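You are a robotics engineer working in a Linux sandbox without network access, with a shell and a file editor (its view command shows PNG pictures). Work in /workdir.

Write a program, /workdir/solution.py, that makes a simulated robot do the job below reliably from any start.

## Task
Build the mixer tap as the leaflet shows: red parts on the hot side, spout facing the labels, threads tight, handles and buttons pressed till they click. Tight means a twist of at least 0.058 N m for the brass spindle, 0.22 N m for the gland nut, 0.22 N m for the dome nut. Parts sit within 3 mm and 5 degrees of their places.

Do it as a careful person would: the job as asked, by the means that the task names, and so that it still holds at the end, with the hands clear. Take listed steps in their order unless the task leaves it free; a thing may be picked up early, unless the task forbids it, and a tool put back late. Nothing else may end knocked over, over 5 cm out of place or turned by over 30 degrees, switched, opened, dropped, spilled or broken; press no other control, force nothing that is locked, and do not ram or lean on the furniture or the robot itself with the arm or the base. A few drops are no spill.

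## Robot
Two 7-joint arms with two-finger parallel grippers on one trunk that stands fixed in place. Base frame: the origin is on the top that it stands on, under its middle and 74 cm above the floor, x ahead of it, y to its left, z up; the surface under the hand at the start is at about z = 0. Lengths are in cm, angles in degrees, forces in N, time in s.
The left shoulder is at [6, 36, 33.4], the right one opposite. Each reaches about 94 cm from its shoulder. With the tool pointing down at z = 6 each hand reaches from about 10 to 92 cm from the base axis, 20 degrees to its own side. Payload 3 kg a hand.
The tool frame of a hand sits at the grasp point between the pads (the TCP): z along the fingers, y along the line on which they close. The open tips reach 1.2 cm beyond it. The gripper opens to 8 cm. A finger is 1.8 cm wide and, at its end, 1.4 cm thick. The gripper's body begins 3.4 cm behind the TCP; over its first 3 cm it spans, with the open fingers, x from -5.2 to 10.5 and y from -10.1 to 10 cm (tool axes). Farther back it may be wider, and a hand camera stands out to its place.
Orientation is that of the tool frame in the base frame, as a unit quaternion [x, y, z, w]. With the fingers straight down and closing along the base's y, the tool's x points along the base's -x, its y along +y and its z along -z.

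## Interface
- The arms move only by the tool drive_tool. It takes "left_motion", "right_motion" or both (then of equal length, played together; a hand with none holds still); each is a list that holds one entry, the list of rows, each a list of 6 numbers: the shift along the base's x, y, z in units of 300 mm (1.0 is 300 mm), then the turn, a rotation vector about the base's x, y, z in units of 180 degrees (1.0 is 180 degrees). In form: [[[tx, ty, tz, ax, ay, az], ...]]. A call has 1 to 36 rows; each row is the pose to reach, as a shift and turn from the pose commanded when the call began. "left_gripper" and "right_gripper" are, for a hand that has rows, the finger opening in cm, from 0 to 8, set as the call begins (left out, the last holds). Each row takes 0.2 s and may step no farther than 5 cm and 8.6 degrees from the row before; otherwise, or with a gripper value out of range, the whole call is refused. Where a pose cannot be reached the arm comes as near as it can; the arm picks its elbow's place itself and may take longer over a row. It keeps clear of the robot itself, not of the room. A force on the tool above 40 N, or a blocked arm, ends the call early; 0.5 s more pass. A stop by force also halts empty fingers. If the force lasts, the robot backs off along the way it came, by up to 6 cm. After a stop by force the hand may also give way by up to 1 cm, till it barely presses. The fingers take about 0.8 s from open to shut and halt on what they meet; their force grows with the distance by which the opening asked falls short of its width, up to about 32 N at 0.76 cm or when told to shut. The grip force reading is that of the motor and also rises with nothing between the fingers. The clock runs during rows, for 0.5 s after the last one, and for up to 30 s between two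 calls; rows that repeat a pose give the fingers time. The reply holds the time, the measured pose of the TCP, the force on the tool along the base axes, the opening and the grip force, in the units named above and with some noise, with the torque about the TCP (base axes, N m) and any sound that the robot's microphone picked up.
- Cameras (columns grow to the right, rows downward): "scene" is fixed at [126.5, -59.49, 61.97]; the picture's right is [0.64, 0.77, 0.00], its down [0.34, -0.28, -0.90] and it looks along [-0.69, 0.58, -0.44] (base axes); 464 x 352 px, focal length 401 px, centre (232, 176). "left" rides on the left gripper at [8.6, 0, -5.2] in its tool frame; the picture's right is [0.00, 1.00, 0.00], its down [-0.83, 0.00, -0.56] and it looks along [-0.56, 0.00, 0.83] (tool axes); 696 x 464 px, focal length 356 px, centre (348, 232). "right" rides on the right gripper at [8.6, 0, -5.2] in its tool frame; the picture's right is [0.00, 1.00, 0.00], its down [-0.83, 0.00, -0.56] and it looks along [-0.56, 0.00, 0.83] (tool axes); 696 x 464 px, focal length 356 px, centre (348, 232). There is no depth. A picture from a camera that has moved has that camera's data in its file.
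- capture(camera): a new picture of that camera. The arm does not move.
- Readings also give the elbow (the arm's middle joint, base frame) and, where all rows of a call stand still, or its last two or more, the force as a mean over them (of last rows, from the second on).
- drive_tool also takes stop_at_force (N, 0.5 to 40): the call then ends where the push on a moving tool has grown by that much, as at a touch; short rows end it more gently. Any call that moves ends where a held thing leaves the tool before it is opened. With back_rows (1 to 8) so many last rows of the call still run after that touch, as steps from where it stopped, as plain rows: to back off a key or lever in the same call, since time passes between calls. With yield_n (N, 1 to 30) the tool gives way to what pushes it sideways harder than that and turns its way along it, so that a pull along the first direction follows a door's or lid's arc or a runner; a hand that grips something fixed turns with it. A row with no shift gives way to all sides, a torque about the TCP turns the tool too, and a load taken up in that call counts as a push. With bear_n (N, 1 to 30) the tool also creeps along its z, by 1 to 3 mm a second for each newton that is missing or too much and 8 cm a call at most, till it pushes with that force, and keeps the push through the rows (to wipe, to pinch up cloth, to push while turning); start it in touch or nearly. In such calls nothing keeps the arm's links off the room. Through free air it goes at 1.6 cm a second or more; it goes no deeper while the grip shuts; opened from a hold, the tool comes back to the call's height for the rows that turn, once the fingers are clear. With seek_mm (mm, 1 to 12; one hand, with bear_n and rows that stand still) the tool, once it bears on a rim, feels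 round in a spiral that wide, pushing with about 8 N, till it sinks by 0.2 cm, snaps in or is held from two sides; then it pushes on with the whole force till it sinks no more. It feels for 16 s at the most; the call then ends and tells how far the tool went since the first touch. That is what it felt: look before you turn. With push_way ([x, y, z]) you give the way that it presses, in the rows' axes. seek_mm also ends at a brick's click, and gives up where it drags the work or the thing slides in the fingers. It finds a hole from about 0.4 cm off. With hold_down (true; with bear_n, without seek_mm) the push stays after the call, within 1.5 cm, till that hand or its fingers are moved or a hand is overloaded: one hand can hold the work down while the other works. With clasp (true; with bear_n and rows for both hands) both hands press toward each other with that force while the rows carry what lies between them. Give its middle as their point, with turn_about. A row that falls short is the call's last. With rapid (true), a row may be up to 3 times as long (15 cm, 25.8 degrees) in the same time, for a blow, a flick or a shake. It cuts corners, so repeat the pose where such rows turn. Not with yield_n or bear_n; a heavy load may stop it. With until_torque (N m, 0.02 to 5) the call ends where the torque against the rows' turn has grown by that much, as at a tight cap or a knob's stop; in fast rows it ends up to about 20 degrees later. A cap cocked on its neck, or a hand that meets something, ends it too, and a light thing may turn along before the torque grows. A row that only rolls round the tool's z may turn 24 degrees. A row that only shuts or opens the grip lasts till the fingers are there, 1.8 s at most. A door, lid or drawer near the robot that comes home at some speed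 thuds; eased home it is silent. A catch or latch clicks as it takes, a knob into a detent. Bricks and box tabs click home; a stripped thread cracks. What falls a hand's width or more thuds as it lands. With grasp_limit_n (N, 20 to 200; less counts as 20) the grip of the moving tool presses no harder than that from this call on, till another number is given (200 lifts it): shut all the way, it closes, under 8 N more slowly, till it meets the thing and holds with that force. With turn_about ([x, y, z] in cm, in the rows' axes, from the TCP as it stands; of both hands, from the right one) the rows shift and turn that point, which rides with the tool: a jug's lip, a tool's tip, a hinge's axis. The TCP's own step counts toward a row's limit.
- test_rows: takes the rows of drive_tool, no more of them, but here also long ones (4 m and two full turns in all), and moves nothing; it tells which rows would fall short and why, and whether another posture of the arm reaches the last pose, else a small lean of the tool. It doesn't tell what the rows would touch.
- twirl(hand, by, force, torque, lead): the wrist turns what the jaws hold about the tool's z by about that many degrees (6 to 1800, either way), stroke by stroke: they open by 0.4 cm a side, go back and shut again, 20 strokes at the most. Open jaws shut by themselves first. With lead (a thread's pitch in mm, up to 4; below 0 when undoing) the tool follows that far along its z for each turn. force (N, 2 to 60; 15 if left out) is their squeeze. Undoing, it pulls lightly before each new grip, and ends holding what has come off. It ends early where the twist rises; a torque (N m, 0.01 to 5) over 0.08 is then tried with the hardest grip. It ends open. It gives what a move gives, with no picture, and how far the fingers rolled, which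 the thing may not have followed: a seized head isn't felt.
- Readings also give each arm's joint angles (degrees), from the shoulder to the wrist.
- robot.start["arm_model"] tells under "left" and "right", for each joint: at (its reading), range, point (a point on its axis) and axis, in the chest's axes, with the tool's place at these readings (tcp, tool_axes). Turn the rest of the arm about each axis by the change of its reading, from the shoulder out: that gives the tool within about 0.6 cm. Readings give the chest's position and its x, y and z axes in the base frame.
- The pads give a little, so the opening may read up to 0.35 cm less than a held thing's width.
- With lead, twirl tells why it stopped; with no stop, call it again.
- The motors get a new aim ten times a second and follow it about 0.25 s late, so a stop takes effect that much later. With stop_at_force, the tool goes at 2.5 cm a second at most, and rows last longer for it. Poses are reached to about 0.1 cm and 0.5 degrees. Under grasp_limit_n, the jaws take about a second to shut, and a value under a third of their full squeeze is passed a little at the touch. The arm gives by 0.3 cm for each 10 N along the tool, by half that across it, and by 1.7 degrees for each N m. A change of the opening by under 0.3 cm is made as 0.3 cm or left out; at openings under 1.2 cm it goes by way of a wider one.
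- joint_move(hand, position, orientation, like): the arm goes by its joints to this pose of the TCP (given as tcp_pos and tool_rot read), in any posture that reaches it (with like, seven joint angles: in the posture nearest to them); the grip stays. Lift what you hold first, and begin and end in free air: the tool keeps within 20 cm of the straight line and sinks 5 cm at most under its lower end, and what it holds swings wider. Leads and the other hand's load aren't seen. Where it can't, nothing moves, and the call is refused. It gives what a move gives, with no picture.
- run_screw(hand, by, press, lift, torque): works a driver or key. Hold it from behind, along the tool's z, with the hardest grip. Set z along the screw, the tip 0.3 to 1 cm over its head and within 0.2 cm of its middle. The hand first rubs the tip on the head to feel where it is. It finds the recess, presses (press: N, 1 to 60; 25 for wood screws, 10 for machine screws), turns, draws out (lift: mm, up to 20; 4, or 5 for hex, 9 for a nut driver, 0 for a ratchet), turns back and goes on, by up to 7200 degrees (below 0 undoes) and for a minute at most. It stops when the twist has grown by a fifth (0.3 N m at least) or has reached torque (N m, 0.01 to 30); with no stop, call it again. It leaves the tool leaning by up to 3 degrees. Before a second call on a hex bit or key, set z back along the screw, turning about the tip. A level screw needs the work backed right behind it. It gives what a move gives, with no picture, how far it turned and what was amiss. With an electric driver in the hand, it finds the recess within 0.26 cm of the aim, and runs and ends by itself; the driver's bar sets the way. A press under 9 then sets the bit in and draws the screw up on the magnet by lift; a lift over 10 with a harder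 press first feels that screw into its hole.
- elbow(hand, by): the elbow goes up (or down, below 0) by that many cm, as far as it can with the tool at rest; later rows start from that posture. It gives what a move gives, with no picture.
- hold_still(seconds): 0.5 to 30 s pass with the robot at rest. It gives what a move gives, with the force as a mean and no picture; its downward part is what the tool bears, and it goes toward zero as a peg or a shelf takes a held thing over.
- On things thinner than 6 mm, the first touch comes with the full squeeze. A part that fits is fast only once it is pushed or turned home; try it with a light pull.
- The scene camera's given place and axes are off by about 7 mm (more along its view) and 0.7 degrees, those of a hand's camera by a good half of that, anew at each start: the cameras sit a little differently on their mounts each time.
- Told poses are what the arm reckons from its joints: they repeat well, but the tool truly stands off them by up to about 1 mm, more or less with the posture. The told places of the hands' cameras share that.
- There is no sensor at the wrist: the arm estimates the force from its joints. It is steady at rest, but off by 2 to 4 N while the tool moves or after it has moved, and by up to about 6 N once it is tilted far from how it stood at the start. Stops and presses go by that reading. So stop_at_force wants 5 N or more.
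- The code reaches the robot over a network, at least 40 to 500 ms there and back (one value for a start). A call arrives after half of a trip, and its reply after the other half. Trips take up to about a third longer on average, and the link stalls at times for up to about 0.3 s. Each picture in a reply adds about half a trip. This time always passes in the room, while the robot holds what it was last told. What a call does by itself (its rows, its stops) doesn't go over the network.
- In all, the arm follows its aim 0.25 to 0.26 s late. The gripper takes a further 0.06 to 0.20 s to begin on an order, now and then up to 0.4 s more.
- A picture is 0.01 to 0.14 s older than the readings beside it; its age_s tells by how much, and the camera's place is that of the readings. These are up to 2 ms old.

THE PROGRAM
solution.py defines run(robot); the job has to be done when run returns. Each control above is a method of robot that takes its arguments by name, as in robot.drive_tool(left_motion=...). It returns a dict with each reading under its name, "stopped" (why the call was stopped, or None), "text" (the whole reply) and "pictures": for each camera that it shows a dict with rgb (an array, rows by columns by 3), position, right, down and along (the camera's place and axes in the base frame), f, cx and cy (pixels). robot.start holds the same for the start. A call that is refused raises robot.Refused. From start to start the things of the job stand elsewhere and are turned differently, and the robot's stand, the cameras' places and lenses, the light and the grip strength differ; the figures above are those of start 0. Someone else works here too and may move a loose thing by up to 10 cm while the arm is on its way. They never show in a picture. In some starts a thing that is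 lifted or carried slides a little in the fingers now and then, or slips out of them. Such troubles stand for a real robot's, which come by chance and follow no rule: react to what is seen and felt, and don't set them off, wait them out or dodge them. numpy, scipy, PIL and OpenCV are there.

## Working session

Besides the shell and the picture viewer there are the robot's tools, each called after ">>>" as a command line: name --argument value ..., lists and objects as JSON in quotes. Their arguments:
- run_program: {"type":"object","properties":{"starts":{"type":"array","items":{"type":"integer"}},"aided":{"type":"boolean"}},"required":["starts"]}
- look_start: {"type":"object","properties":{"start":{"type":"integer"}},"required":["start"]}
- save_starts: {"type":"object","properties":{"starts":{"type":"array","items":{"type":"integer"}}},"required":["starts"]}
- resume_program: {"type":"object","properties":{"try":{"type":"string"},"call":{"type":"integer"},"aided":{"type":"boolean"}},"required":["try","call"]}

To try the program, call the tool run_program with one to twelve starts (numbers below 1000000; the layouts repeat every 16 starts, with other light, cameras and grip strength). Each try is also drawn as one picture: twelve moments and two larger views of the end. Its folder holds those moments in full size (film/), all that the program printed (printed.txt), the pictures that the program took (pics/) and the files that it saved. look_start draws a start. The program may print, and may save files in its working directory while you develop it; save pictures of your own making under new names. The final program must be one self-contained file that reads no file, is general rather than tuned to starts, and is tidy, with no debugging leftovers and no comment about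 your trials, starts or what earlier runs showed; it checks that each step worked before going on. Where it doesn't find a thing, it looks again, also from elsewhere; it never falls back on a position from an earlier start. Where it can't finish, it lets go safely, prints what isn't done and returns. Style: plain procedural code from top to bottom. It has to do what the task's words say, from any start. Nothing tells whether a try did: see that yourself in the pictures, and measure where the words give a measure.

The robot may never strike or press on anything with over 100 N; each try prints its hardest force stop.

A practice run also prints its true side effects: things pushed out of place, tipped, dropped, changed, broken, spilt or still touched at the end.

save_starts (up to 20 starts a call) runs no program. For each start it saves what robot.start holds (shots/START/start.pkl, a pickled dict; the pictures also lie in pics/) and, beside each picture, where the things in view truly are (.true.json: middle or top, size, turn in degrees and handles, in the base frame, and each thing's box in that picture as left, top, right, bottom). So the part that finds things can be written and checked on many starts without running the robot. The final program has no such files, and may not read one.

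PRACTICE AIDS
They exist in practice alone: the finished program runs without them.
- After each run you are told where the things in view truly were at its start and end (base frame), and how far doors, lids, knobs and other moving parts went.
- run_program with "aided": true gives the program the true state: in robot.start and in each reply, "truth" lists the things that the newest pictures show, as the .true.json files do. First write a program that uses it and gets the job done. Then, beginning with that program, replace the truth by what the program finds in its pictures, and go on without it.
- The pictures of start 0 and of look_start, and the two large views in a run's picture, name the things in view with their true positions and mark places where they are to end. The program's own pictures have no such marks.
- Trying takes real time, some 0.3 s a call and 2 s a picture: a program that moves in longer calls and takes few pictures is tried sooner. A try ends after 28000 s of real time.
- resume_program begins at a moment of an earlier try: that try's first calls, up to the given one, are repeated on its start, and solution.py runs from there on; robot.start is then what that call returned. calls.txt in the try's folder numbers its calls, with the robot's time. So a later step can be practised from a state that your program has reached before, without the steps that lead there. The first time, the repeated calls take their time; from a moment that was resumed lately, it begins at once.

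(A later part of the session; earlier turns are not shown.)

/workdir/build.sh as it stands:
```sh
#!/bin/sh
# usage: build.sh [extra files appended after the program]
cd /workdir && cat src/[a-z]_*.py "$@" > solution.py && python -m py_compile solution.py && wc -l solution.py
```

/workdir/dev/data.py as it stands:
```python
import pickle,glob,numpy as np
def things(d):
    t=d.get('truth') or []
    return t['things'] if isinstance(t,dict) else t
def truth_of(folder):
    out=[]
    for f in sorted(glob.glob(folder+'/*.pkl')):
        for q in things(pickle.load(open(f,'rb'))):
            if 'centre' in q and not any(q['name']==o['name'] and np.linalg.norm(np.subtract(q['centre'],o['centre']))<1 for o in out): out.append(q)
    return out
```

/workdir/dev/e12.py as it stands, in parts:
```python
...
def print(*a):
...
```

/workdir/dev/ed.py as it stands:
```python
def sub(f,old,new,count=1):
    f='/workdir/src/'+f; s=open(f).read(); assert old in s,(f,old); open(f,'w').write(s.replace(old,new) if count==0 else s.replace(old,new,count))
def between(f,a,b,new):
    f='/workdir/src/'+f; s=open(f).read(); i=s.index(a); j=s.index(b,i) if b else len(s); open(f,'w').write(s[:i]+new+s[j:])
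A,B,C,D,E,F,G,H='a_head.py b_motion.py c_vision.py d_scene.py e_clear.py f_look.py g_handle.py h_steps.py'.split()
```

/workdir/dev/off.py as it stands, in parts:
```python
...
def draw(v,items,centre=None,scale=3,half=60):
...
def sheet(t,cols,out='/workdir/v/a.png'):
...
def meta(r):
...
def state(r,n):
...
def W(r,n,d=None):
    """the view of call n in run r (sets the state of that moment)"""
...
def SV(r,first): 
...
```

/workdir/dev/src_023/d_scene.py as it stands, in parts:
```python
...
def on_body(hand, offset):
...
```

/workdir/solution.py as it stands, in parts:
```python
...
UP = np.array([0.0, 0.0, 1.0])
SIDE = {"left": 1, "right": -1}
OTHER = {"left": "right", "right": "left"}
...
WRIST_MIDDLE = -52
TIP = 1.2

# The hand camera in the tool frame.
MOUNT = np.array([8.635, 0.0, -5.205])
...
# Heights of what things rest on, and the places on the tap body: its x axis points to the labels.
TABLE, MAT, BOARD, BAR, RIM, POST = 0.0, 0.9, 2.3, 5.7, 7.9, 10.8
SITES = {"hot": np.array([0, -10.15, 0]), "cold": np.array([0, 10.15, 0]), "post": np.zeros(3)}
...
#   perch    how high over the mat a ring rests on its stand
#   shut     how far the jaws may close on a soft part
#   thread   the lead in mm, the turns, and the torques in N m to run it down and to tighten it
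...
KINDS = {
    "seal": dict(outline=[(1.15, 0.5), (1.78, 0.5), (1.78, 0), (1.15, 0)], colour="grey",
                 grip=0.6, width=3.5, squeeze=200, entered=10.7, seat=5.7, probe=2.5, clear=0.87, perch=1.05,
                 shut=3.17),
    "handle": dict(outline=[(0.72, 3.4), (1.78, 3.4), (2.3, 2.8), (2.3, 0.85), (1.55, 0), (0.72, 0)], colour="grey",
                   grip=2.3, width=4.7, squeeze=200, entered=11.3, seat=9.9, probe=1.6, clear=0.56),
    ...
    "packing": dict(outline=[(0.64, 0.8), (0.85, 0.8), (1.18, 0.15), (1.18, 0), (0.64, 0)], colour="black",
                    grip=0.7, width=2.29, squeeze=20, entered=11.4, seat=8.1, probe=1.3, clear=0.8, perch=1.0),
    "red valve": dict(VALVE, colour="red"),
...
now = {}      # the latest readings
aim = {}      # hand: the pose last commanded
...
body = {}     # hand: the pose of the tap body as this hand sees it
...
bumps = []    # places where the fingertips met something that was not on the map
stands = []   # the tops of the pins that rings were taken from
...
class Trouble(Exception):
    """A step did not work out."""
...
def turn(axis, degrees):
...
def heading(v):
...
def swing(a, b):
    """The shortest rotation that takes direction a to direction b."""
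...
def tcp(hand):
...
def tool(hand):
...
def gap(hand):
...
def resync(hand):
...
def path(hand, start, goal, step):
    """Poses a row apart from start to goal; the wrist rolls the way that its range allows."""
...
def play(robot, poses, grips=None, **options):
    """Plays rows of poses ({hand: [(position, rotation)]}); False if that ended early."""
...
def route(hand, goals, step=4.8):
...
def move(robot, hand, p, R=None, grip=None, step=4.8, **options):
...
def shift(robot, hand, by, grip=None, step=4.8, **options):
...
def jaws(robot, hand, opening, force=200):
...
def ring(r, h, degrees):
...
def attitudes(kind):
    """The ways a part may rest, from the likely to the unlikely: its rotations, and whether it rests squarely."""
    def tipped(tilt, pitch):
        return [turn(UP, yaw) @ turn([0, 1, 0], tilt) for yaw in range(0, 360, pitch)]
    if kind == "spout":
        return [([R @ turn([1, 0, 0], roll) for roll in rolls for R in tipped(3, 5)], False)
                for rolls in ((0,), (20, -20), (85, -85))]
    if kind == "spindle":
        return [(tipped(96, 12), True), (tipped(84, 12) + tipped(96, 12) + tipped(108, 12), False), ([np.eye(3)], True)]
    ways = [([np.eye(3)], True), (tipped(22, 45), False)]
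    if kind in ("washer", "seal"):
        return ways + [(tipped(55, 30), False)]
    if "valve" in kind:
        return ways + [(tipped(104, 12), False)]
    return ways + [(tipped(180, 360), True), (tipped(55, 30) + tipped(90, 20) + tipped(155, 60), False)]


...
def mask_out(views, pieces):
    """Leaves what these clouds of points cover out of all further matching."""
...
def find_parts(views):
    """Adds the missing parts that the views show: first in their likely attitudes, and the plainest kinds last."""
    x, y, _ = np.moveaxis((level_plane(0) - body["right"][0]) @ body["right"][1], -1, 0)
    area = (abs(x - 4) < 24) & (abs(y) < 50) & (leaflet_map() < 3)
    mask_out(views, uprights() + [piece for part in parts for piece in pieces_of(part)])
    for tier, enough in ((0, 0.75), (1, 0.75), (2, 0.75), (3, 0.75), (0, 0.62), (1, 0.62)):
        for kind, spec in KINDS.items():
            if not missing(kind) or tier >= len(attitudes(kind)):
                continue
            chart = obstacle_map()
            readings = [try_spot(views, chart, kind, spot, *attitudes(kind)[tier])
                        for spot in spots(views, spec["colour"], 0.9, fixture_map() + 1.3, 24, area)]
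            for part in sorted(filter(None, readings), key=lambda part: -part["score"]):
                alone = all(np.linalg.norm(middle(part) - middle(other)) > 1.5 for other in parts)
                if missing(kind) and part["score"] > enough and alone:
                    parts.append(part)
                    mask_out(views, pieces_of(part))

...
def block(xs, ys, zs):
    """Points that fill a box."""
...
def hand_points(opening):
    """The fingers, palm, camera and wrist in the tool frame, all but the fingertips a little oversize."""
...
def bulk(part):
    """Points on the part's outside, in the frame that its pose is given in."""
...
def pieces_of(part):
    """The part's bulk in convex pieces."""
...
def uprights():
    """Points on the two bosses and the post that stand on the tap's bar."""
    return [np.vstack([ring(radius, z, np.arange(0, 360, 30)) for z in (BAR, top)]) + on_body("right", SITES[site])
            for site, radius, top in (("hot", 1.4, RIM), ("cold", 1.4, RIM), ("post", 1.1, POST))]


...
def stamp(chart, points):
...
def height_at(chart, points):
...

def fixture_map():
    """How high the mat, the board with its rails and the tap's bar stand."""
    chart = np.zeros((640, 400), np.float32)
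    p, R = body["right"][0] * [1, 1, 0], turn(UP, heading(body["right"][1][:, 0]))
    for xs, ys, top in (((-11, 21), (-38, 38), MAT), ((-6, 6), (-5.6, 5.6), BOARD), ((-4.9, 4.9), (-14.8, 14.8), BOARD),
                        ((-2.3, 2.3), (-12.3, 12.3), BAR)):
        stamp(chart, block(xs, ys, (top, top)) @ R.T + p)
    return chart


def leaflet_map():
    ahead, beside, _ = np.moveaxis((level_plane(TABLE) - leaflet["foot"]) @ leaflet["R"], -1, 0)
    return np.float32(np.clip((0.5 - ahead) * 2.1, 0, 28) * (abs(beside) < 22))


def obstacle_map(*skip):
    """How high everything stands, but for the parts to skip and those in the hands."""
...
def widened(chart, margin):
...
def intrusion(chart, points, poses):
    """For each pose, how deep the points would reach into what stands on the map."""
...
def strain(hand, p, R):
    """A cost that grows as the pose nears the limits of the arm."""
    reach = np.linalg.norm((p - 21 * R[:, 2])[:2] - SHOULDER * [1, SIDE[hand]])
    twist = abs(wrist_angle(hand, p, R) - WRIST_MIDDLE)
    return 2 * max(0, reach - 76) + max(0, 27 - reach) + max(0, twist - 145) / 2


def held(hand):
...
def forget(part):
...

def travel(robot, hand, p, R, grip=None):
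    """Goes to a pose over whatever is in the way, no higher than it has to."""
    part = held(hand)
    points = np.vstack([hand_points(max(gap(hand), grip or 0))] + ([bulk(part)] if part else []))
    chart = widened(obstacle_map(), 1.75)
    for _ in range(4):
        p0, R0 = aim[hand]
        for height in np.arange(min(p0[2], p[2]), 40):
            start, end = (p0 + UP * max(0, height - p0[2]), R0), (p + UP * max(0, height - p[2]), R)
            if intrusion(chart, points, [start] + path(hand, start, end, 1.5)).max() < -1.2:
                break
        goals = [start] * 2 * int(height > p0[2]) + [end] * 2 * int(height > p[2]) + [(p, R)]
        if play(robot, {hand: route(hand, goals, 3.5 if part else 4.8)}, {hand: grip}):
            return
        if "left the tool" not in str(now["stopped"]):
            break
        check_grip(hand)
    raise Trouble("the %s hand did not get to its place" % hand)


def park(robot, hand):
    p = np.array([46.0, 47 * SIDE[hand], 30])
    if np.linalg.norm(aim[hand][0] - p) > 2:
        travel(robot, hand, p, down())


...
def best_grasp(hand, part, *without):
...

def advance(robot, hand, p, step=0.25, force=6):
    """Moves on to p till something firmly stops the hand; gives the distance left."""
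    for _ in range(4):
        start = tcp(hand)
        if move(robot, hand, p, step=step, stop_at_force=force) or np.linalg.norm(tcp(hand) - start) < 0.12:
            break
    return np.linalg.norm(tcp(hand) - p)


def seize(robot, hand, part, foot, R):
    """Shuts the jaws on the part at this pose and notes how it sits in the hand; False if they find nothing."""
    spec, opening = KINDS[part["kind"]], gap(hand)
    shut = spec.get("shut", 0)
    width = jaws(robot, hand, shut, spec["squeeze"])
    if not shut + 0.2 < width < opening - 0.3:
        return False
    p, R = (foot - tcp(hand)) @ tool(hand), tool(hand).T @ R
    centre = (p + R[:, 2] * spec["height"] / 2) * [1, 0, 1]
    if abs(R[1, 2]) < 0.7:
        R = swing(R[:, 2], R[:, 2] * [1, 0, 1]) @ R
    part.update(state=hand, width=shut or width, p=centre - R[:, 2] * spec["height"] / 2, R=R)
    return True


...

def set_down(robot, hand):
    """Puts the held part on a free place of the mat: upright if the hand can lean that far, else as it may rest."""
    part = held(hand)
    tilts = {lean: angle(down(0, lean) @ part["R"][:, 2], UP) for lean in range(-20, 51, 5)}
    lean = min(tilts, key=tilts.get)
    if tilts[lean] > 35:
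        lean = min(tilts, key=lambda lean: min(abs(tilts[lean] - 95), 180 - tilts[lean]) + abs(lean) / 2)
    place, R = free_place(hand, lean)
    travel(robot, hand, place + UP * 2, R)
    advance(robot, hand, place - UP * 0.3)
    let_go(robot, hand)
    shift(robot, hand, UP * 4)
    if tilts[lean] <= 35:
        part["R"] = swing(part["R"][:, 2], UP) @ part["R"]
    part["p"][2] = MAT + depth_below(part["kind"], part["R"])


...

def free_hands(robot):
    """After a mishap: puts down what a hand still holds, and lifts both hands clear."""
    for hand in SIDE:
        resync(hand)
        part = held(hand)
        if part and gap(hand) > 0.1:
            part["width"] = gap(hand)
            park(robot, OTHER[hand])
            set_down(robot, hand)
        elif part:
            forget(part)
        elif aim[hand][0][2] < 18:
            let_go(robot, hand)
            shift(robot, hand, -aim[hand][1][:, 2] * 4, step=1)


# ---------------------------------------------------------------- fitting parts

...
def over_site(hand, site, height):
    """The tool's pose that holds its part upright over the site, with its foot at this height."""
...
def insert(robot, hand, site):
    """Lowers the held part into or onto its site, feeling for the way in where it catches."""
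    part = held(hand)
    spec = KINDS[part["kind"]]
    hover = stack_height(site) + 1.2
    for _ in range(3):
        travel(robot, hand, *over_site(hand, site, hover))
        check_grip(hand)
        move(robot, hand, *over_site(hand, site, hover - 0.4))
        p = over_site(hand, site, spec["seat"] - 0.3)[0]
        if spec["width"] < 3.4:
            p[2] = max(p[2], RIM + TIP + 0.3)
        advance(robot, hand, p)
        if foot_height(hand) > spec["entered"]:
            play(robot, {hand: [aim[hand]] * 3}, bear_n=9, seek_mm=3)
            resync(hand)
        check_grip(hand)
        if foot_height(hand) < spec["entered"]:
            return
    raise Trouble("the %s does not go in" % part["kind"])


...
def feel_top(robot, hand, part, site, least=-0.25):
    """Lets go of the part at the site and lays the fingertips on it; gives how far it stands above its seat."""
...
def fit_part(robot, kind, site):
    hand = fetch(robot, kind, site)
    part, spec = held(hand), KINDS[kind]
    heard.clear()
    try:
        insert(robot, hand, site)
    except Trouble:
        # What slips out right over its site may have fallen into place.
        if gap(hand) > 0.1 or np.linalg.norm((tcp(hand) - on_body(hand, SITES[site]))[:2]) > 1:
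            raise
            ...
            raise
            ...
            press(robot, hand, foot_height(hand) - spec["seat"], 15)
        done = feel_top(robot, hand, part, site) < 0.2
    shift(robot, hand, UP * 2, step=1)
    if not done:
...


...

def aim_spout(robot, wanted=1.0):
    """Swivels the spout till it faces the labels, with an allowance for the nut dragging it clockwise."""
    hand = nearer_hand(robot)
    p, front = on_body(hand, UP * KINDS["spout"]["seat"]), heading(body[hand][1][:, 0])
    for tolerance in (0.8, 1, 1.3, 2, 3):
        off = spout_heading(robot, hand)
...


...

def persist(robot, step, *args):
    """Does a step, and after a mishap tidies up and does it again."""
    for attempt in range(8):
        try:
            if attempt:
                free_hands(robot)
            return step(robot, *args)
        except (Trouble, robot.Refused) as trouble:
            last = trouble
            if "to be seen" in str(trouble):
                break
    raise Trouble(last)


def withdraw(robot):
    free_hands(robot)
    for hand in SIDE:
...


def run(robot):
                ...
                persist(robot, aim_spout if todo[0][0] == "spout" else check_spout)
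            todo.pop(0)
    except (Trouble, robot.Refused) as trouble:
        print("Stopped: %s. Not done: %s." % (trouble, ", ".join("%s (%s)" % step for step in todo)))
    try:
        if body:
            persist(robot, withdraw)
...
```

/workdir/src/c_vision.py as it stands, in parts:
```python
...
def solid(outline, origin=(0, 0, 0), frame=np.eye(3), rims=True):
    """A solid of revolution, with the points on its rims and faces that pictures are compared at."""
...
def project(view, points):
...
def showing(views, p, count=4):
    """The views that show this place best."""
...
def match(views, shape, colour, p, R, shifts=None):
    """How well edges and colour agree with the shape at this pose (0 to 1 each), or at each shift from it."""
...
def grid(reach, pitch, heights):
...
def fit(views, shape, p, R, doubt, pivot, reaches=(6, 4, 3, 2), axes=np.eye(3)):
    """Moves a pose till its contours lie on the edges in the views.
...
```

View /workdir/v/a.png

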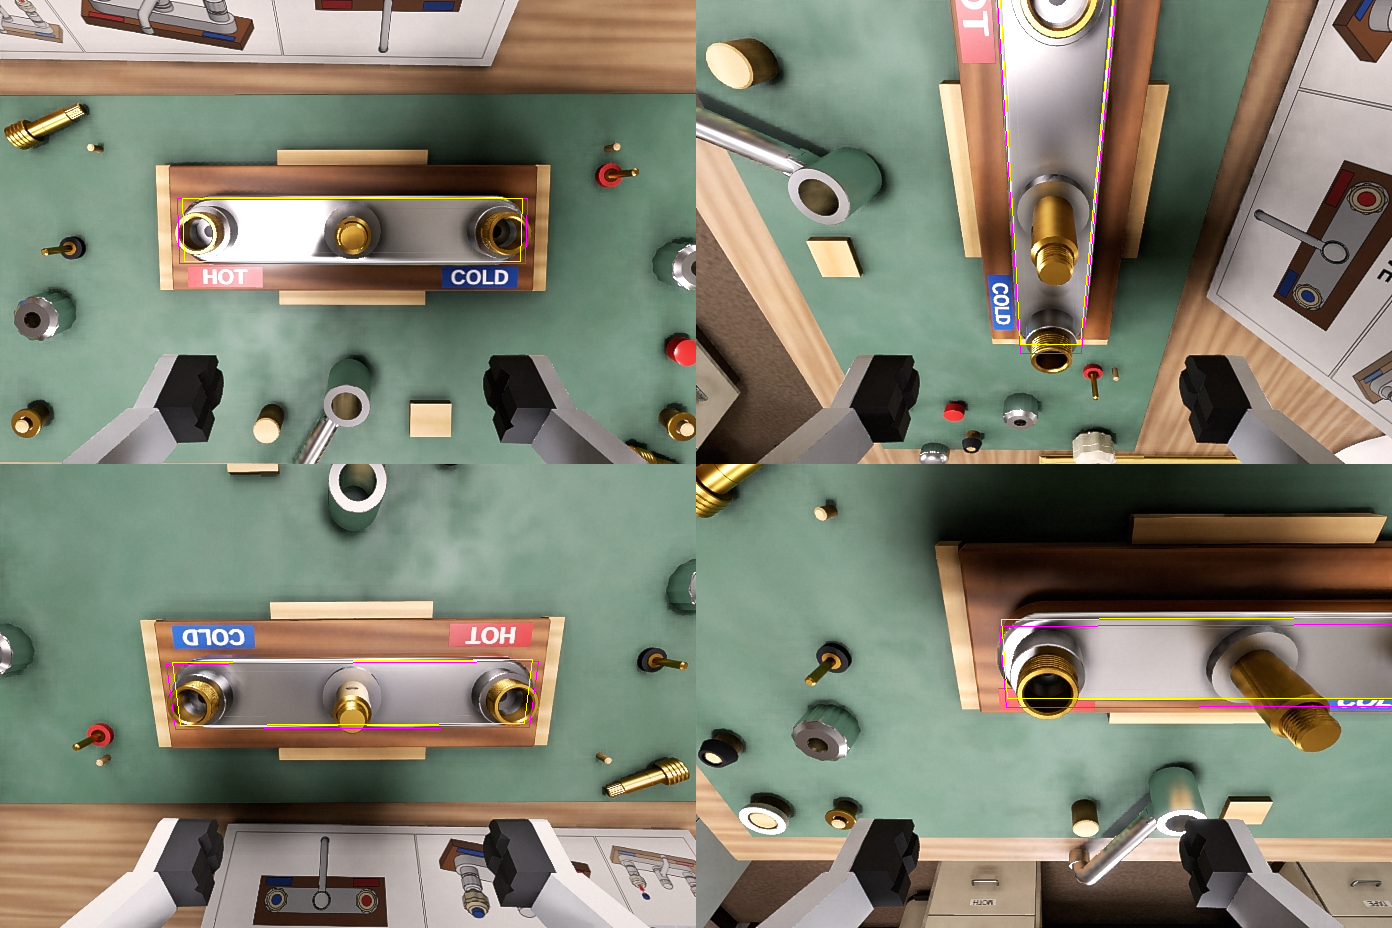

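```bash
cd /workdir; cp -r src dev/src_025; cat > /tmp/e1.py <<'E'
exec(open('dev/ed.py').read())
# --- map
sub(A,"TABLE, MAT, BOARD, BAR, RIM, POST = 0.0, 0.9, 2.3, 5.7, 7.9, 10.8","TABLE, MAT, BOARD, BAR, COLLAR, RIM, POST = 0.0, 0.9, 2.3, 4.9, 5.7, 7.9, 10.8")
between(E,'def fixture_map():','def leaflet_map','''def fixture_map():
    """How high the mat, the board with its rails and the tap's bar with its collars stand."""
    chart = np.zeros((640, 400), np.float32)
    p, R = body["right"][0] * [1, 1, 0], turn(UP, heading(body["right"][1][:, 0]))
    tops = [block(xs, ys, (top, top)) for xs, ys, top in (
        ((-11, 21), (-38, 38), MAT), ((-6, 6), (-5.6, 5.6), BOARD), ((-4.9, 4.9), (-14.8, 14.8), BOARD),
        ((-2.3, 2.3), (-12.3, 12.3), BAR))]
    for top in tops + [ring(1.9, COLLAR, np.arange(0, 360, 30)) + site for site in SITES.values()]:
        stamp(chart, top @ R.T + p)
    return chart


''')
sub(E,"for z in (BAR, top)]) + on_body","for z in (COLLAR, top)]) + on_body")
# --- soft rings
sub(A,"#   shut     how far the jaws may close on a soft part","#   squashed what the jaws read on a rubber ring that has nothing inside it")
sub(A,'''grip=0.6, width=3.5, squeeze=200, entered=10.7, seat=5.7, probe=2.5, clear=0.87, perch=1.05,
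                 shut=3.17),''','''grip=0.5, width=3.5, squeeze=20, entered=10.7, seat=5.7, probe=2.5, clear=0.87, perch=1.05,
                 squashed=1.7),''')
sub(A,'''probe=1.3, clear=0.8, perch=1.0),''','''probe=1.3, clear=0.8, perch=1.0,
                    squashed=1.1),''')
between(G,'def seize(','def set_down','''def lift(robot, hand, by):
    """Raises the hand gently; False if something holds it back."""
    goal = aim[hand][0] + by
    for _ in range(4):
        if move(robot, hand, goal, step=0.4, stop_at_force=10):
            return True
        if "left the tool" not in str(now["stopped"]):
            break
    move(robot, hand, goal - by, step=0.4, stop_at_force=15)
    return False


def seize(robot, hand, part, foot, R):
    """Shuts the jaws on the part at this pose and notes how it sits in the hand; False if they find nothing."""
    spec, opening = KINDS[part["kind"]], gap(hand)
    width = jaws(robot, hand, 0, spec["squeeze"])
    if not 0.2 < width < opening - 0.3:
        return False
    p, R = (foot - tcp(hand)) @ tool(hand), tool(hand).T @ R
    centre = (p + R[:, 2] * spec["height"] / 2) * [1, 0, 1]
    if abs(R[1, 2]) < 0.7:
        R = swing(R[:, 2], R[:, 2] * [1, 0, 1]) @ R
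    part.update(state=hand, width=width, p=centre - R[:, 2] * spec["height"] / 2, R=R)
    return True


def let_go(robot, hand):
    """Opens the jaws a little; the part stays where it is."""
    part, width = held(hand), gap(hand)
    if part:
        part.update(state="loose", p=tcp(hand) + tool(hand) @ part["p"], R=tool(hand) @ part["R"])
        if is_squashed(hand, part):
            width = jaws(robot, hand, KINDS[part["kind"]]["width"] + 0.2)
    jaws(robot, hand, width + 1.2)


def is_squashed(hand, part):
    spec = KINDS[part["kind"]]
    return "squashed" in spec and spec["squashed"] - 0.5 < gap(hand) < spec["width"] - 0.2


def check_grip(hand):
    part = held(hand)
    if part and abs(gap(hand) - part["width"]) > min(0.45, part["width"] / 2) and not is_squashed(hand, part):
        raise Trouble("the %s slipped in the fingers" % part["kind"])


def pick(robot, hand, part):
    """Takes the part up; tells what to do with it next."""
    spec, foot, axis = KINDS[part["kind"]], part["p"], part["R"][:, 2]
    raised = foot[2] - height_at(fixture_map(), foot)
    perched = axis[2] > 0.9 and abs(raised - spec.get("perch", np.inf)) < 0.4
    if perched:
        foot[2] += spec["perch"] - raised
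    _, p, R, width, then = best_grasp(hand, part)
    to_ground = 0.3 * (spec["height"] < 1 and raised < 0.4 and axis[2] > 0.9)
    travel(robot, hand, p - R[:, 2] * 3, R, width + 1.1)
    if advance(robot, hand, p + R[:, 2] * to_ground, step=0.4) > 0.7 + to_ground:
        bumps.extend(tcp(hand) + R @ [0, side * (gap(hand) / 2 + 0.7), TIP] for side in (1, -1))
        raise Trouble("the fingers met something beside the %s" % part["kind"])
    if now["stopped"] and not to_ground:
        shift(robot, hand, -R[:, 2] * 0.08)
    if not seize(robot, hand, part, foot, part["R"]):
        part["state"] = "loose"
        raise Trouble("the jaws missed the %s" % part["kind"])
    if then == "fit" and abs(gap(hand) - width) > 0.35 and not is_squashed(hand, part):
        raise Trouble("the %s sits badly in the jaws" % part["kind"])
    if not lift(robot, hand, (axis if then == "fit" else UP) * 2.4):
        let_go(robot, hand)
        raise Trouble("the %s did not come free" % part["kind"])
    if perched:
        stands.append(foot + UP * 1.2)
    check_grip(hand)
    if perched and is_squashed(hand, part):
        part["p"][2] = TIP
    return then


''')
between(G,'def free_hands',None,'''def free_hands(robot):
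    """After a mishap: puts down what a hand still holds, and lifts both hands clear."""
    for hand in SIDE:
        resync(hand)
        part = held(hand)
        if part and jaws(robot, hand, 0, KINDS[part["kind"]]["squeeze"]) < 0.25:
            forget(part)
        if held(hand) and lift(robot, hand, UP * 2.4):
            part["width"] = gap(hand)
            park(robot, OTHER[hand])
            set_down(robot, hand)
        elif held(hand) or aim[hand][0][2] < 18:
            let_go(robot, hand)
            shift(robot, hand, -aim[hand][1][:, 2] * 4, step=1)


''')
# --- insert
sub(H,'''    """Lowers the held part into or onto its site, feeling for the way in where it catches."""''','''    """Lowers the held part into or onto its site, feeling for the way in where it catches.

    A squashed ring is let go right on top of its site, so that it springs back and falls over it.
    """''')
sub(H,'''        p = over_site(hand, site, spec["seat"] - 0.3)[0]
''','''        if is_squashed(hand, part):
            advance(robot, hand, over_site(hand, site, hover - 1.7)[0])
            shift(robot, hand, UP * 0.1)
            return let_go(robot, hand)
        p = over_site(hand, site, spec["seat"] - 0.3)[0]
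''')
sub(H,'''        done = feel_top(robot, hand, part, site) < 0.2
''','''        done = feel_top(robot, hand, part, site) < (0.45 if kind == "spout" else 0.2)
''')
# --- travel
between(E,'def travel(','def park','''def travel(robot, hand, p, R, grip=None):
    """Goes to a pose over whatever is in the way, no higher than it has to, and gently into a narrow place."""
    part = held(hand)
    points = np.vstack([hand_points(max(gap(hand), grip or 0))] + ([bulk(part)] if part else []))
    chart = obstacle_map()
    narrow = intrusion(widened(chart, 0.5), points, [(p, R)])[0] > -0.4
    chart = widened(chart, 1.75)
    for _ in range(4):
        p0, R0 = aim[hand]
        for height in np.arange(min(p0[2], p[2]), 40):
            start, end = (p0 + UP * max(0, height - p0[2]), R0), (p + UP * max(0, height - p[2]), R)
            if intrusion(chart, points, [start] + path(hand, start, end, 1.5)).max() < -1.2:
                break
        goals = [start] * 2 * int(height > p0[2]) + [end] * 2 * int(height > p[2]) + [end if narrow else (p, R)]
        if play(robot, {hand: route(hand, goals, 3.5 if part else 4.8)}, {hand: grip}):
            if not narrow or advance(robot, hand, p, step=0.5) < 0.4:
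                return
        if "left the tool" not in str(now["stopped"]):
            break
        check_grip(hand)
    raise Trouble("the %s hand did not get to its place" % hand)


''')
sub(E,"return 2 * max(0, reach - 76) +","return 4 * max(0, reach - 75.5) +")
s=open('src/'+G).read(); i=s.index('def advance('); j=s.index('def seize('); blk=s[i:j]
open('src/'+G,'w').write(s[:i]+s[j:]); open('src/'+B,'a').write(blk)
# --- vision
sub(D,'''    return ways + [(tipped(180, 360), True), (tipped(55, 30) + tipped(90, 20) + tipped(155, 60), False)]''','''    on_side = tipped(115 if kind == "packing" else 90, 20)
    return ways + [(tipped(180, 360), True), (tipped(55, 30) + on_side + tipped(155, 60), False)]''')
sub(D,'''    mask_out(views, uprights() + [piece for part in parts for piece in pieces_of(part)])
    for tier, enough in ((0, 0.75), (1, 0.75), (2, 0.75), (3, 0.75), (0, 0.62), (1, 0.62)):
''','''    mask_out(views, uprights() + [piece for part in parts for piece in pieces_of(part)])
    mask_out(views, [np.vstack([ring(0.8, z, np.arange(0, 360, 30)) for z in (-1.2, 0)]) + top for top in stands])
    for enough, tier in itertools.product((0.75, 0.62), range(4)):
''')
# --- effort and last look
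between(H,'def persist','def withdraw','''def persist(robot, step, *args):
    """Does a step, and after a mishap tidies up and does it again."""
    began = now["t"]
    for attempt in range(8):
        try:
            if attempt:
                free_hands(robot)
            return step(robot, *args)
        except (Trouble, robot.Refused) as trouble:
            last = trouble
            if "to be seen" in str(trouble) or now["t"] > began + PATIENCE:
                break
    raise Trouble(last)


''')
sub(A,"TIP = 1.2\n","TIP = 1.2\nPATIENCE = 900  # seconds for one step with all its repeats\n")
sub(H,'def aim_spout(robot, wanted=1.0):','def aim_spout(robot, wanted=1.0, near=0.8):')
sub(H,'''    """Swivels the spout till it faces the labels, with an allowance for the nut dragging it clockwise."""''','''    """Swivels the spout till it faces the labels; wanted allows for the nut dragging it clockwise."""''')
sub(H,"for tolerance in (0.8, 1, 1.3, 2, 3):","for tolerance in (near, 1, 1.3, 2, 3):")
sub(H,'''            todo.pop(0)
    except (Trouble, robot.Refused) as trouble:
        print("Stopped: %s. Not done: %s." % (trouble, ", ".join("%s (%s)" % step for step in todo)))''','''            todo.pop(0)
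        persist(robot, aim_spout, 0, 2.8)
    except (Trouble, robot.Refused) as trouble:
        left = ", ".join("%s (%s)" % step for step in todo) or "aiming the spout"
        print("Stopped: %s. Not done: %s." % (trouble, left))''')
E
python /tmp/e1.py && ./build.sh && grep -n '"shut"\|BAR' solution.py; cat dev/P.sh; cat dev/t13.py
```

```text
1506 solution.py
26:TABLE, MAT, BOARD, BAR, COLLAR, RIM, POST = 0.0, 0.9, 2.3, 4.9, 5.7, 7.9, 10.8
783:        ((-2.3, 2.3), (-12.3, 12.3), BAR))]
#!/bin/bash
# P.sh script args... : runs the script on two halves of the args in parallel
s=$1; shift; n=$(( ($#+1)/2 )); rm -f v/a.png v/b.png
O=a python $s "${@:1:$n}" > /tmp/a.txt 2>&1 & O=b python $s "${@:$((n+1))}" > /tmp/b.txt 2>&1; wait; cat /tmp/a.txt /tmp/b.txt
python -c "
import cv2,numpy as np
t=[x for x in (cv2.imread('v/a.png'),cv2.imread('v/b.png')) if x is not None]
if t: cv2.imwrite('v/a.png',np.vstack(t))" 2>/dev/null
"""t13.py runs: survey offline; draws wrong finds and missed parts"""
exec(open('dev/off.py').read())
tiles=[]
for r in sys.argv[1:]:
    S=SV(r,1); n=[n for n in meta(r) if meta(r)[n]['parts']][0]; state(r,n); parts.clear(); T=alltruth(r,1); t0=time.time()
    find_parts(S)
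    bad=[p for p in parts if nearest_truth(T,p)[0]>1.5]
    print(r,'%.0fs'%(time.time()-t0),'low',' '.join('%s:%.2f'%(p['kind'][:5],p['score']) for p in parts if p['score']<.85 and not any(p is b for b in bad)),'MISSING',[k for k in KINDS if missing(k)])
    for v in S: v['free'][3:-3,3:-3]=1
    for p in bad:
        print('   FALSE',p['kind'],p['p'],'tilt %.0f sc %.2f'%(angle(p['R'][:,2],UP),p['score']))
        tiles+=[draw(v,[(KINDS[p['kind']]['shape'],p['p'],p['R'])],half=50) for v in showing(S,middle(p),2)]
    for q in T:
        if not any(NAME[q['name']]==p['kind'] and np.linalg.norm(tmid(p)-q['centre'])<1.5 for p in parts):
            print('   MISSED',q['name'],q['centre'],q['tilt'],q['yaw'])
            tiles+=[draw(v,[],np.array(q['centre']),half=50) for v in showing(S,np.array(q['centre']),2)]
if tiles: sheet(tiles,6,'/workdir/v/%s.png'%os.environ.get('O','a'))
```

```bash
cd /workdir; OMP_NUM_THREADS=1 dev/P.sh dev/t13.py 023_49 023_50 023_51 023_52 023_53 023_54 023_55 023_56 023_57 023_58 023_60 023_61
```

```text
023_49 31s low handl:0.80 gland:0.77 spout:0.84 spind:0.85 spind:0.76 red v:0.83 MISSING []
023_50 36s low spind:0.81 spind:0.77 MISSING []
023_51 35s low  MISSING []
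023_52 89s low gland:0.79 dome :0.82 spind:0.84 spind:0.81 MISSING []
023_53 31s low dome :0.80 MISSING []
023_54 106s low gland:0.77 MISSING ['spindle']
   MISSED brass spindle [71.8, 18.0, 1.4] 79 110.0
023_55 29s low  MISSING []
023_56 38s low spind:0.78 MISSING []
023_57 33s low seal:0.84 handl:0.76 gland:0.82 spind:0.83 washe:0.81 black:0.82 MISSING []
   FALSE dome nut [66.92  0.8   0.9 ] tilt 0 sc 0.76
   MISSED dome nut [72.6, 15.4, 1.6] 20 6.0
023_58 32s low handl:0.83 gland:0.84 spind:0.85 MISSING []
023_60 43s low  MISSING []
023_61 43s low  MISSING []
```

```bash
cd /workdir; ./build.sh; cat dev/t15.py; cat dev/t11.py
```

```text
1506 solution.py
"""t15.py run:n:kind ... : why a part is missed in a sweep"""
exec(open('dev/off.py').read())
tiles=[]
for a in sys.argv[1:]:
    r,n,kind=a.split(':'); n=int(n); S=SV(r,n); T=alltruth(r,n); spec=KINDS[kind]
    q=[q for q in T if NAME[q['name']]==kind and not any(p['kind']==kind and np.linalg.norm(tmid(p)-q['centre'])<1.5 for p in parts)][0]; c=np.array(q['centre'])
    x, y, _ = np.moveaxis((level_plane(0) - body["right"][0]) @ body["right"][1], -1, 0)
    area = (abs(x - 4) < 24) & (abs(y) < 50) & (leaflet_map() < 3)
    mask_out(S, uprights() + [piece for part in parts for piece in pieces_of(part)])
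    sp=spots(S,spec['colour'],0.9,fixture_map()+1.3,24,area); d=[np.linalg.norm((s-c)[:2]) for s in sp]; k=int(np.argmin(d))
    print(a,c,q['tilt'],'spot',k,'of',len(sp),'d %.1f'%d[k]); chart=obstacle_map(); best=None
    for tier,att in enumerate(attitudes(kind)):
        p=try_spot(S,chart,kind,sp[k] if d[k]<3 else c,*att); e,col=match(showing(S,sp[k] if d[k]<3 else c,3),spec['shape'],spec['colour'],p['p'],p['R'])
        print('   tier',tier,'sc %.2f e %.2f col %.2f tilt %.0f'%(p['score'],e[0],col[0],angle(p['R'][:,2],UP)),tmid(p)-c)
        if best is None or p['score']>best['score']: best=p
    tiles+=[draw(v,[(spec['shape'],best['p'],best['R'])],c,half=36) for v in showing(S,c,3)]
sheet(tiles,6)
"""t11.py runs: redo the close-up readings offline"""
import re
exec(open('dev/v1.py').read().split("if __name__")[0])
def samples(r):
    for l in open(RUN(r)+'/log.txt'):
        m=re.match(r'  LOCATE #(\d+) \w+ ([a-z ]+) \[',l)
        if m: yield int(m.group(1)),m.group(2)
def tilt_err(part,q):
    t=angle(part['R'][:,2],UP); tt=q['tilt']
    return min(abs(t-tt),abs(180-t-tt)) if part['kind'] in('spindle','washer','seal') else abs(t-tt)
if __name__=='__main__' and 't11' in sys.argv[0]:
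  only=os.environ.get('K',''); E={}; lim=float(os.environ.get('LIM',.2)); t0=time.time(); N=0
  for r in sys.argv[1:]:
    for n,kind in samples(r):
        if only not in kind: continue
        Vs=closeups(r,n); part=target(r,n,kind); x=best_reading(Vs,part); N+=1
        if not x: print(r,n,kind,'none'); continue
        dist,q=nearest_truth(meta(r)[n]['truth'],x)
        if q is None or np.linalg.norm(np.subtract(q['centre'],tmid(part)))>2.5: print(r,n,kind,'absent sc %.2f'%x['score']); continue
        d=np.subtract(q['centre'],tmid(x)); d[2]-=0.8*(kind=='spout')
        if np.abs(d).max()>lim or tilt_err(x,q)>4 or x['score']<.72 or (only and 'V' in os.environ): print(r,n,kind,'d',d,'tilt %.0f hd %.0f'%(angle(x['R'][:,2],UP),heading(x['R'][:,2])),q['tilt'],'sc %.2f'%x['score'],'at',q['centre'])
        else: E.setdefault(kind.split()[-1] if 'nut' not in kind else kind,[]).append([*d,x['score']])
  for k,v in E.items(): v=np.array(v); print('%-10s n%d'%(k,len(v)),'mean',v.mean(0),'sd',v.std(0),'min sc %.2f'%v[:,3].min())
  print('time each %.1f'%((time.time()-t0)/N))
```

View /workdir/v/a.png

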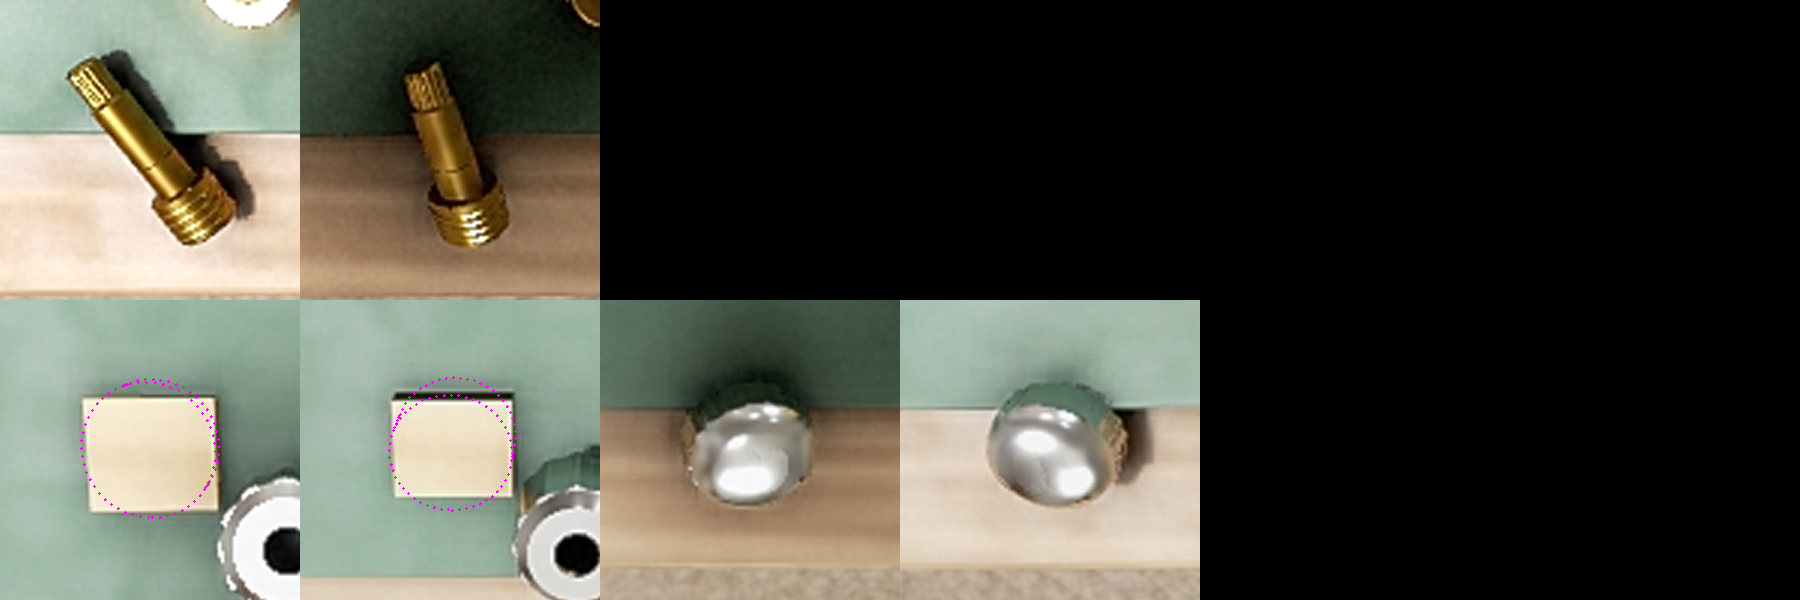

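```bash
cd /workdir; python dev/t15.py "023_54:1:spindle" 2>&1 | tail -8; cat > dev/t17.py <<'E'
exec(open('dev/off.py').read())
t=[]
for r in ('023_57','023_54','023_49'):
    S=SV(r,1); ns=list(meta(r))[12:26]; S+= [W(r,n) for n in ns]; state(r,list(meta(r))[30])
    for name,off,rad in (('peg',(16.5,-9,0.9),0.8),('tiny',(-7.2,19,0.9),0.25),('tiny',(-7.2,-19,0.9),0.25)):
        best=(-1,)
        for h in np.arange(0.6,4.1,0.2):
          for rr in (rad*.8,rad,rad*1.2):
            shape=[solid([(0,h),(rr,h),(rr,0),(0,0)])]; p=on_body('right',off); V_=showing(S,p,6); g=grid(1,0.125,[0])
            s=match(V_,shape,None,p,np.eye(3),g)[0]; q,_=p+g[s.argmax()],0
            sc=match(V_,shape,None,q,np.eye(3))[0][0]
            if sc>best[0]: best=(sc,h,rr,q,shape)
        print(r,name,'sc %.2f h %.1f r %.2f'%best[:3],(best[3]-body['right'][0])@body['right'][1])
        if r=='023_57': t+=[draw(v,[(best[4],best[3],np.eye(3))],half=40) for v in showing(S,best[3],6)]
    p=on_body('right',(16.5,8,0.9))
    if r=='023_57':
      for v in showing(S,p,6):
        cs=project(v,p+UP).round(); im=draw(v,[],p+UP,half=40)
        for z,col in ((0,(255,0,255)),(1.5,(0,255,255)),(3,(0,0,255))):
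            P=np.array([on_body('right',(16.5+x,8+y,0.9+z)) for x,y in ((-1.5,-1.5),(1.5,-1.5),(1.5,1.5),(-1.5,1.5))])
            cv2.polylines(im,[np.int32((project(v,P)-cs+40)*3)],True,col,1)
        t.append(im)
sheet(t,6)
E
python dev/t17.py
```

```text
Traceback (most recent call last):
  File "/workdir/dev/t15.py", line 7, in <module>
    x, y, _ = np.moveaxis((level_plane(0) - body["right"][0]) @ body["right"][1], -1, 0)
                                            ~~~~^^^^^^^^^
KeyError: 'right'
023_57 peg sc 0.12 h 2.0 r 0.80 [17.5  -8.75  0.9 ]
023_57 tiny sc 0.07 h 2.0 r 0.30 [-6.33 20.    0.9 ]
023_57 tiny sc 0.06 h 2.6 r 0.30 [ -6.7 -20.    0.9]
023_54 peg sc 0.09 h 2.2 r 0.64 [16.  -9.   0.9]
023_54 tiny sc 0.04 h 3.6 r 0.20 [-7.08 18.37  0.9 ]
023_54 tiny sc 0.04 h 1.4 r 0.30 [ -6.95 -20.     0.9 ]
023_49 peg sc 0.10 h 0.6 r 0.80 [16.62 -9.    0.9 ]
023_49 tiny sc 0.24 h 1.2 r 0.30 [-8.07 19.63  0.9 ]
023_49 tiny sc 0.09 h 1.8 r 0.30 [ -6.58 -20.     0.9 ]
```

View /workdir/v/a.png

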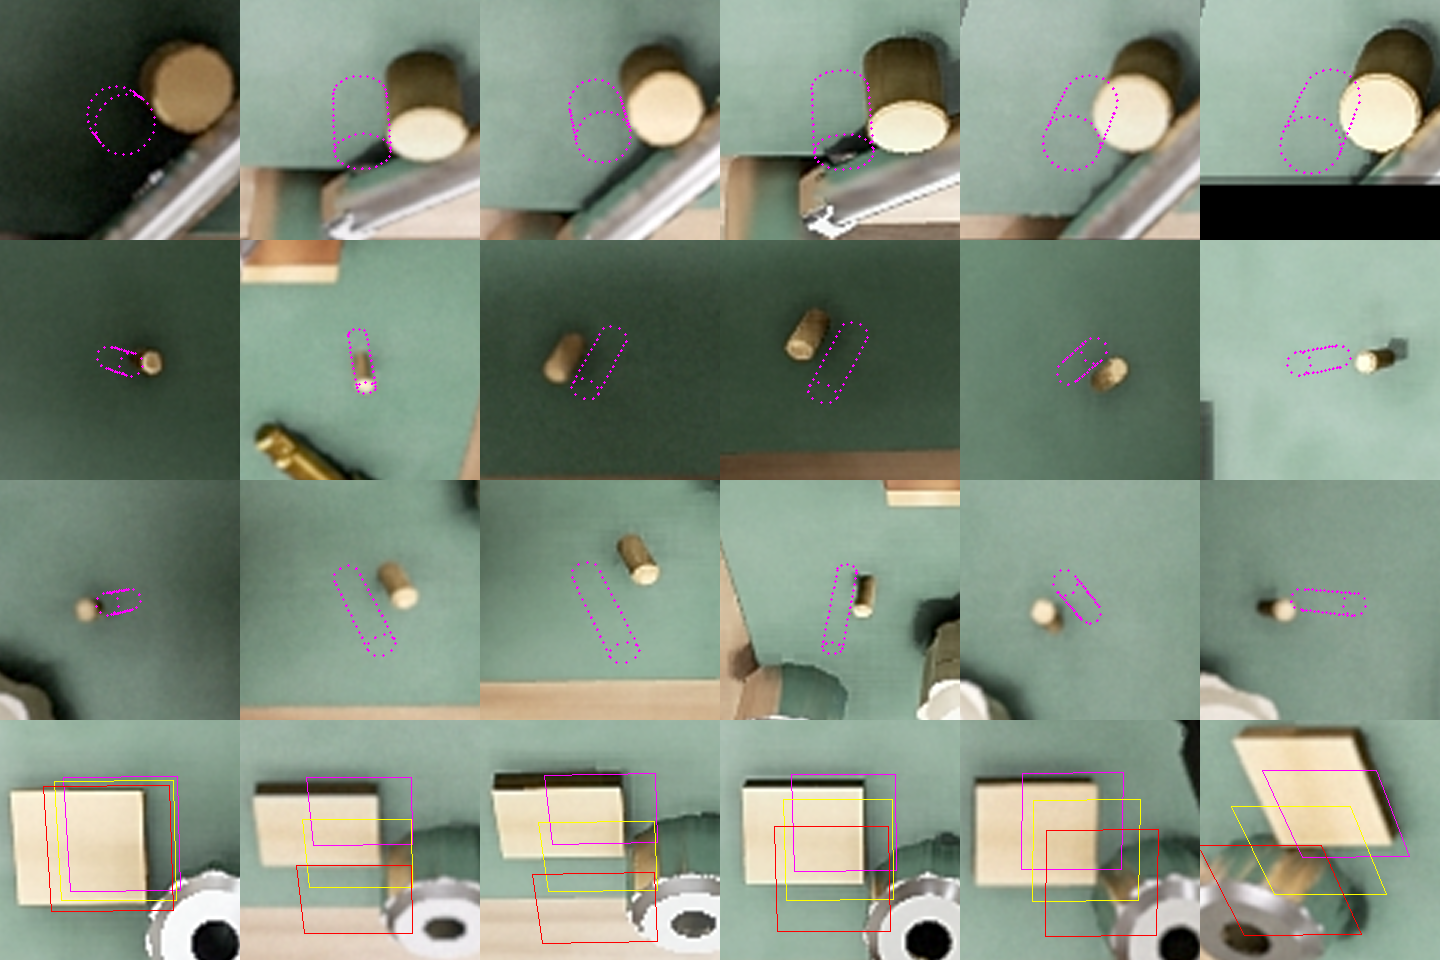

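```bash
cd /workdir; cat > dev/t17.py <<'E'
exec(open('dev/off.py').read())
t=[]
for r in ('023_57','023_54','023_49','023_52'):
    S=SV(r,1); ns=list(meta(r))[12:26]; S+= [W(r,n) for n in ns]; state(r,list(meta(r))[30])
    for name,off,rad,hs in (('peg',(16.5,-7,0.9),1.05,(1.6,1.8,2.0,2.2,2.4)),('tiny',(-7,19.3,0.9),0.3,(0.8,1,1.2,1.4)),('tiny',(-7,-19.3,0.9),0.3,(0.8,1,1.2,1.4))):
        best=(-1,)
        for h in hs:
            shape=[solid([(0,h),(rad,h),(rad,0),(0,0)])]; p=on_body('right',off); V_=showing(S,p,6); g=grid(1.5,0.1,[0])
            s=match(V_,shape,None,p,np.eye(3),g)[0]; q=p+g[s.argmax()]
            q,_=fit(V_,shape,q,np.eye(3),[.3,.3,.001,.001,.001,.001],q,(3,2))
            sc=match(V_,shape,None,q,np.eye(3))[0][0]
            if sc>best[0]: best=(sc,h,rad,q,shape)
        print(r,name,'sc %.2f h %.1f r %.2f'%best[:3],(best[3]-body['right'][0])@body['right'][1], body['right'][0], heading(body['right'][1][:,0]))
    p=on_body('right',(16.5,6.7,0.9))
    for v in showing(S,p,6):
        cs=project(v,p+UP).round(); im=draw(v,[],p+UP,half=40)
        for z,col in ((0,(255,0,255)),(0.4,(0,255,255))):
            P=np.array([on_body('right',(16.6+x,6.7+y,0.9+z)) for x,y in ((-1.6,-1.8),(1.6,-1.8),(1.6,1.8),(-1.6,1.8))])
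            cv2.polylines(im,[np.int32((project(v,P)-cs+40)*3)],True,col,1)
        t.append(im)
sheet(t,6)
E
python dev/t17.py; sed -i 's/r,n,kind=a.split(.:.); n=int(n); S=SV(r,n); T=alltruth(r,n); spec=KINDS\[kind\]/r,n,kind=a.split(":"); n=int(n); S=SV(r,n); T=alltruth(r,n); spec=KINDS[kind]\n    if n==1: state(r,[k for k in meta(r) if meta(r)[k]["parts"]][0]); parts[:]=[p for p in parts if nearest_truth(T,p)[0]<1.5 and not (p["kind"]==kind and p["p"][0]>69)]/' dev/t15.py; O=b python - <<'E'
import sys; sys.argv=['t15','023_54:1:spindle']
exec(open('/workdir/dev/t15.py').read().replace("sheet(tiles,6)","sheet(tiles,6,'/workdir/v/b.png')"))
E
```

```text
023_57 peg sc 0.82 h 2.0 r 1.05 [16.59 -7.    0.9 ] [50.27 -6.02  0.44] -0.046170011183708434
023_57 tiny sc 0.41 h 0.8 r 0.30 [-6.17 20.91  0.9 ] [50.27 -6.02  0.44] -0.046170011183708434
023_57 tiny sc 0.23 h 1.4 r 0.30 [ -6.37 -20.89   0.9 ] [50.27 -6.02  0.44] -0.046170011183708434
023_54 peg sc 0.85 h 2.2 r 1.05 [16.58 -7.04  0.9 ] [50.41 -5.95  0.01] 0.08237672738582168
023_54 tiny sc 0.61 h 1.2 r 0.30 [-6.36 20.91  0.9 ] [50.41 -5.95  0.01] 0.08237672738582168
023_54 tiny sc 0.42 h 1.4 r 0.30 [ -6.47 -20.98   0.9 ] [50.41 -5.95  0.01] 0.08237672738582168
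023_49 peg sc 0.62 h 2.4 r 1.05 [16.33 -7.03  0.9 ] [50.5  -0.93 -0.  ] 0.21807176959820915
023_49 tiny sc 0.24 h 1.2 r 0.30 [-8.12 20.43  0.9 ] [50.5  -0.93 -0.  ] 0.21807176959820915
023_49 tiny sc 0.33 h 1.2 r 0.30 [ -6.46 -20.95   0.9 ] [50.5  -0.93 -0.  ] 0.21807176959820915
023_52 peg sc 0.59 h 2.2 r 1.05 [16.62 -7.03  0.9 ] [ 50.46 -10.92  -0.09] 0.08867893028580702
023_52 tiny sc 0.15 h 1.4 r 0.30 [-5.82 20.15  0.9 ] [ 50.46 -10.92  -0.09] 0.08867893028580702
023_52 tiny sc 0.46 h 1.2 r 0.30 [ -6.46 -21.     0.9 ] [ 50.46 -10.92  -0.09] 0.08867893028580702
023_54:1:spindle [71.8 18.   1.4] 79 spot 0 of 24 d 28.2
   tier 0 sc 0.20 e 0.35 col 0.44 tilt 96 [-0.05  0.07 -0.61]
   tier 1 sc 0.86 e 0.56 col 0.62 tilt 82 [ 0.   -0.02 -0.08]
   tier 2 sc -0.13 e 0.15 col 0.22 tilt 0 [ 0.71 -1.44  1.5 ]
```

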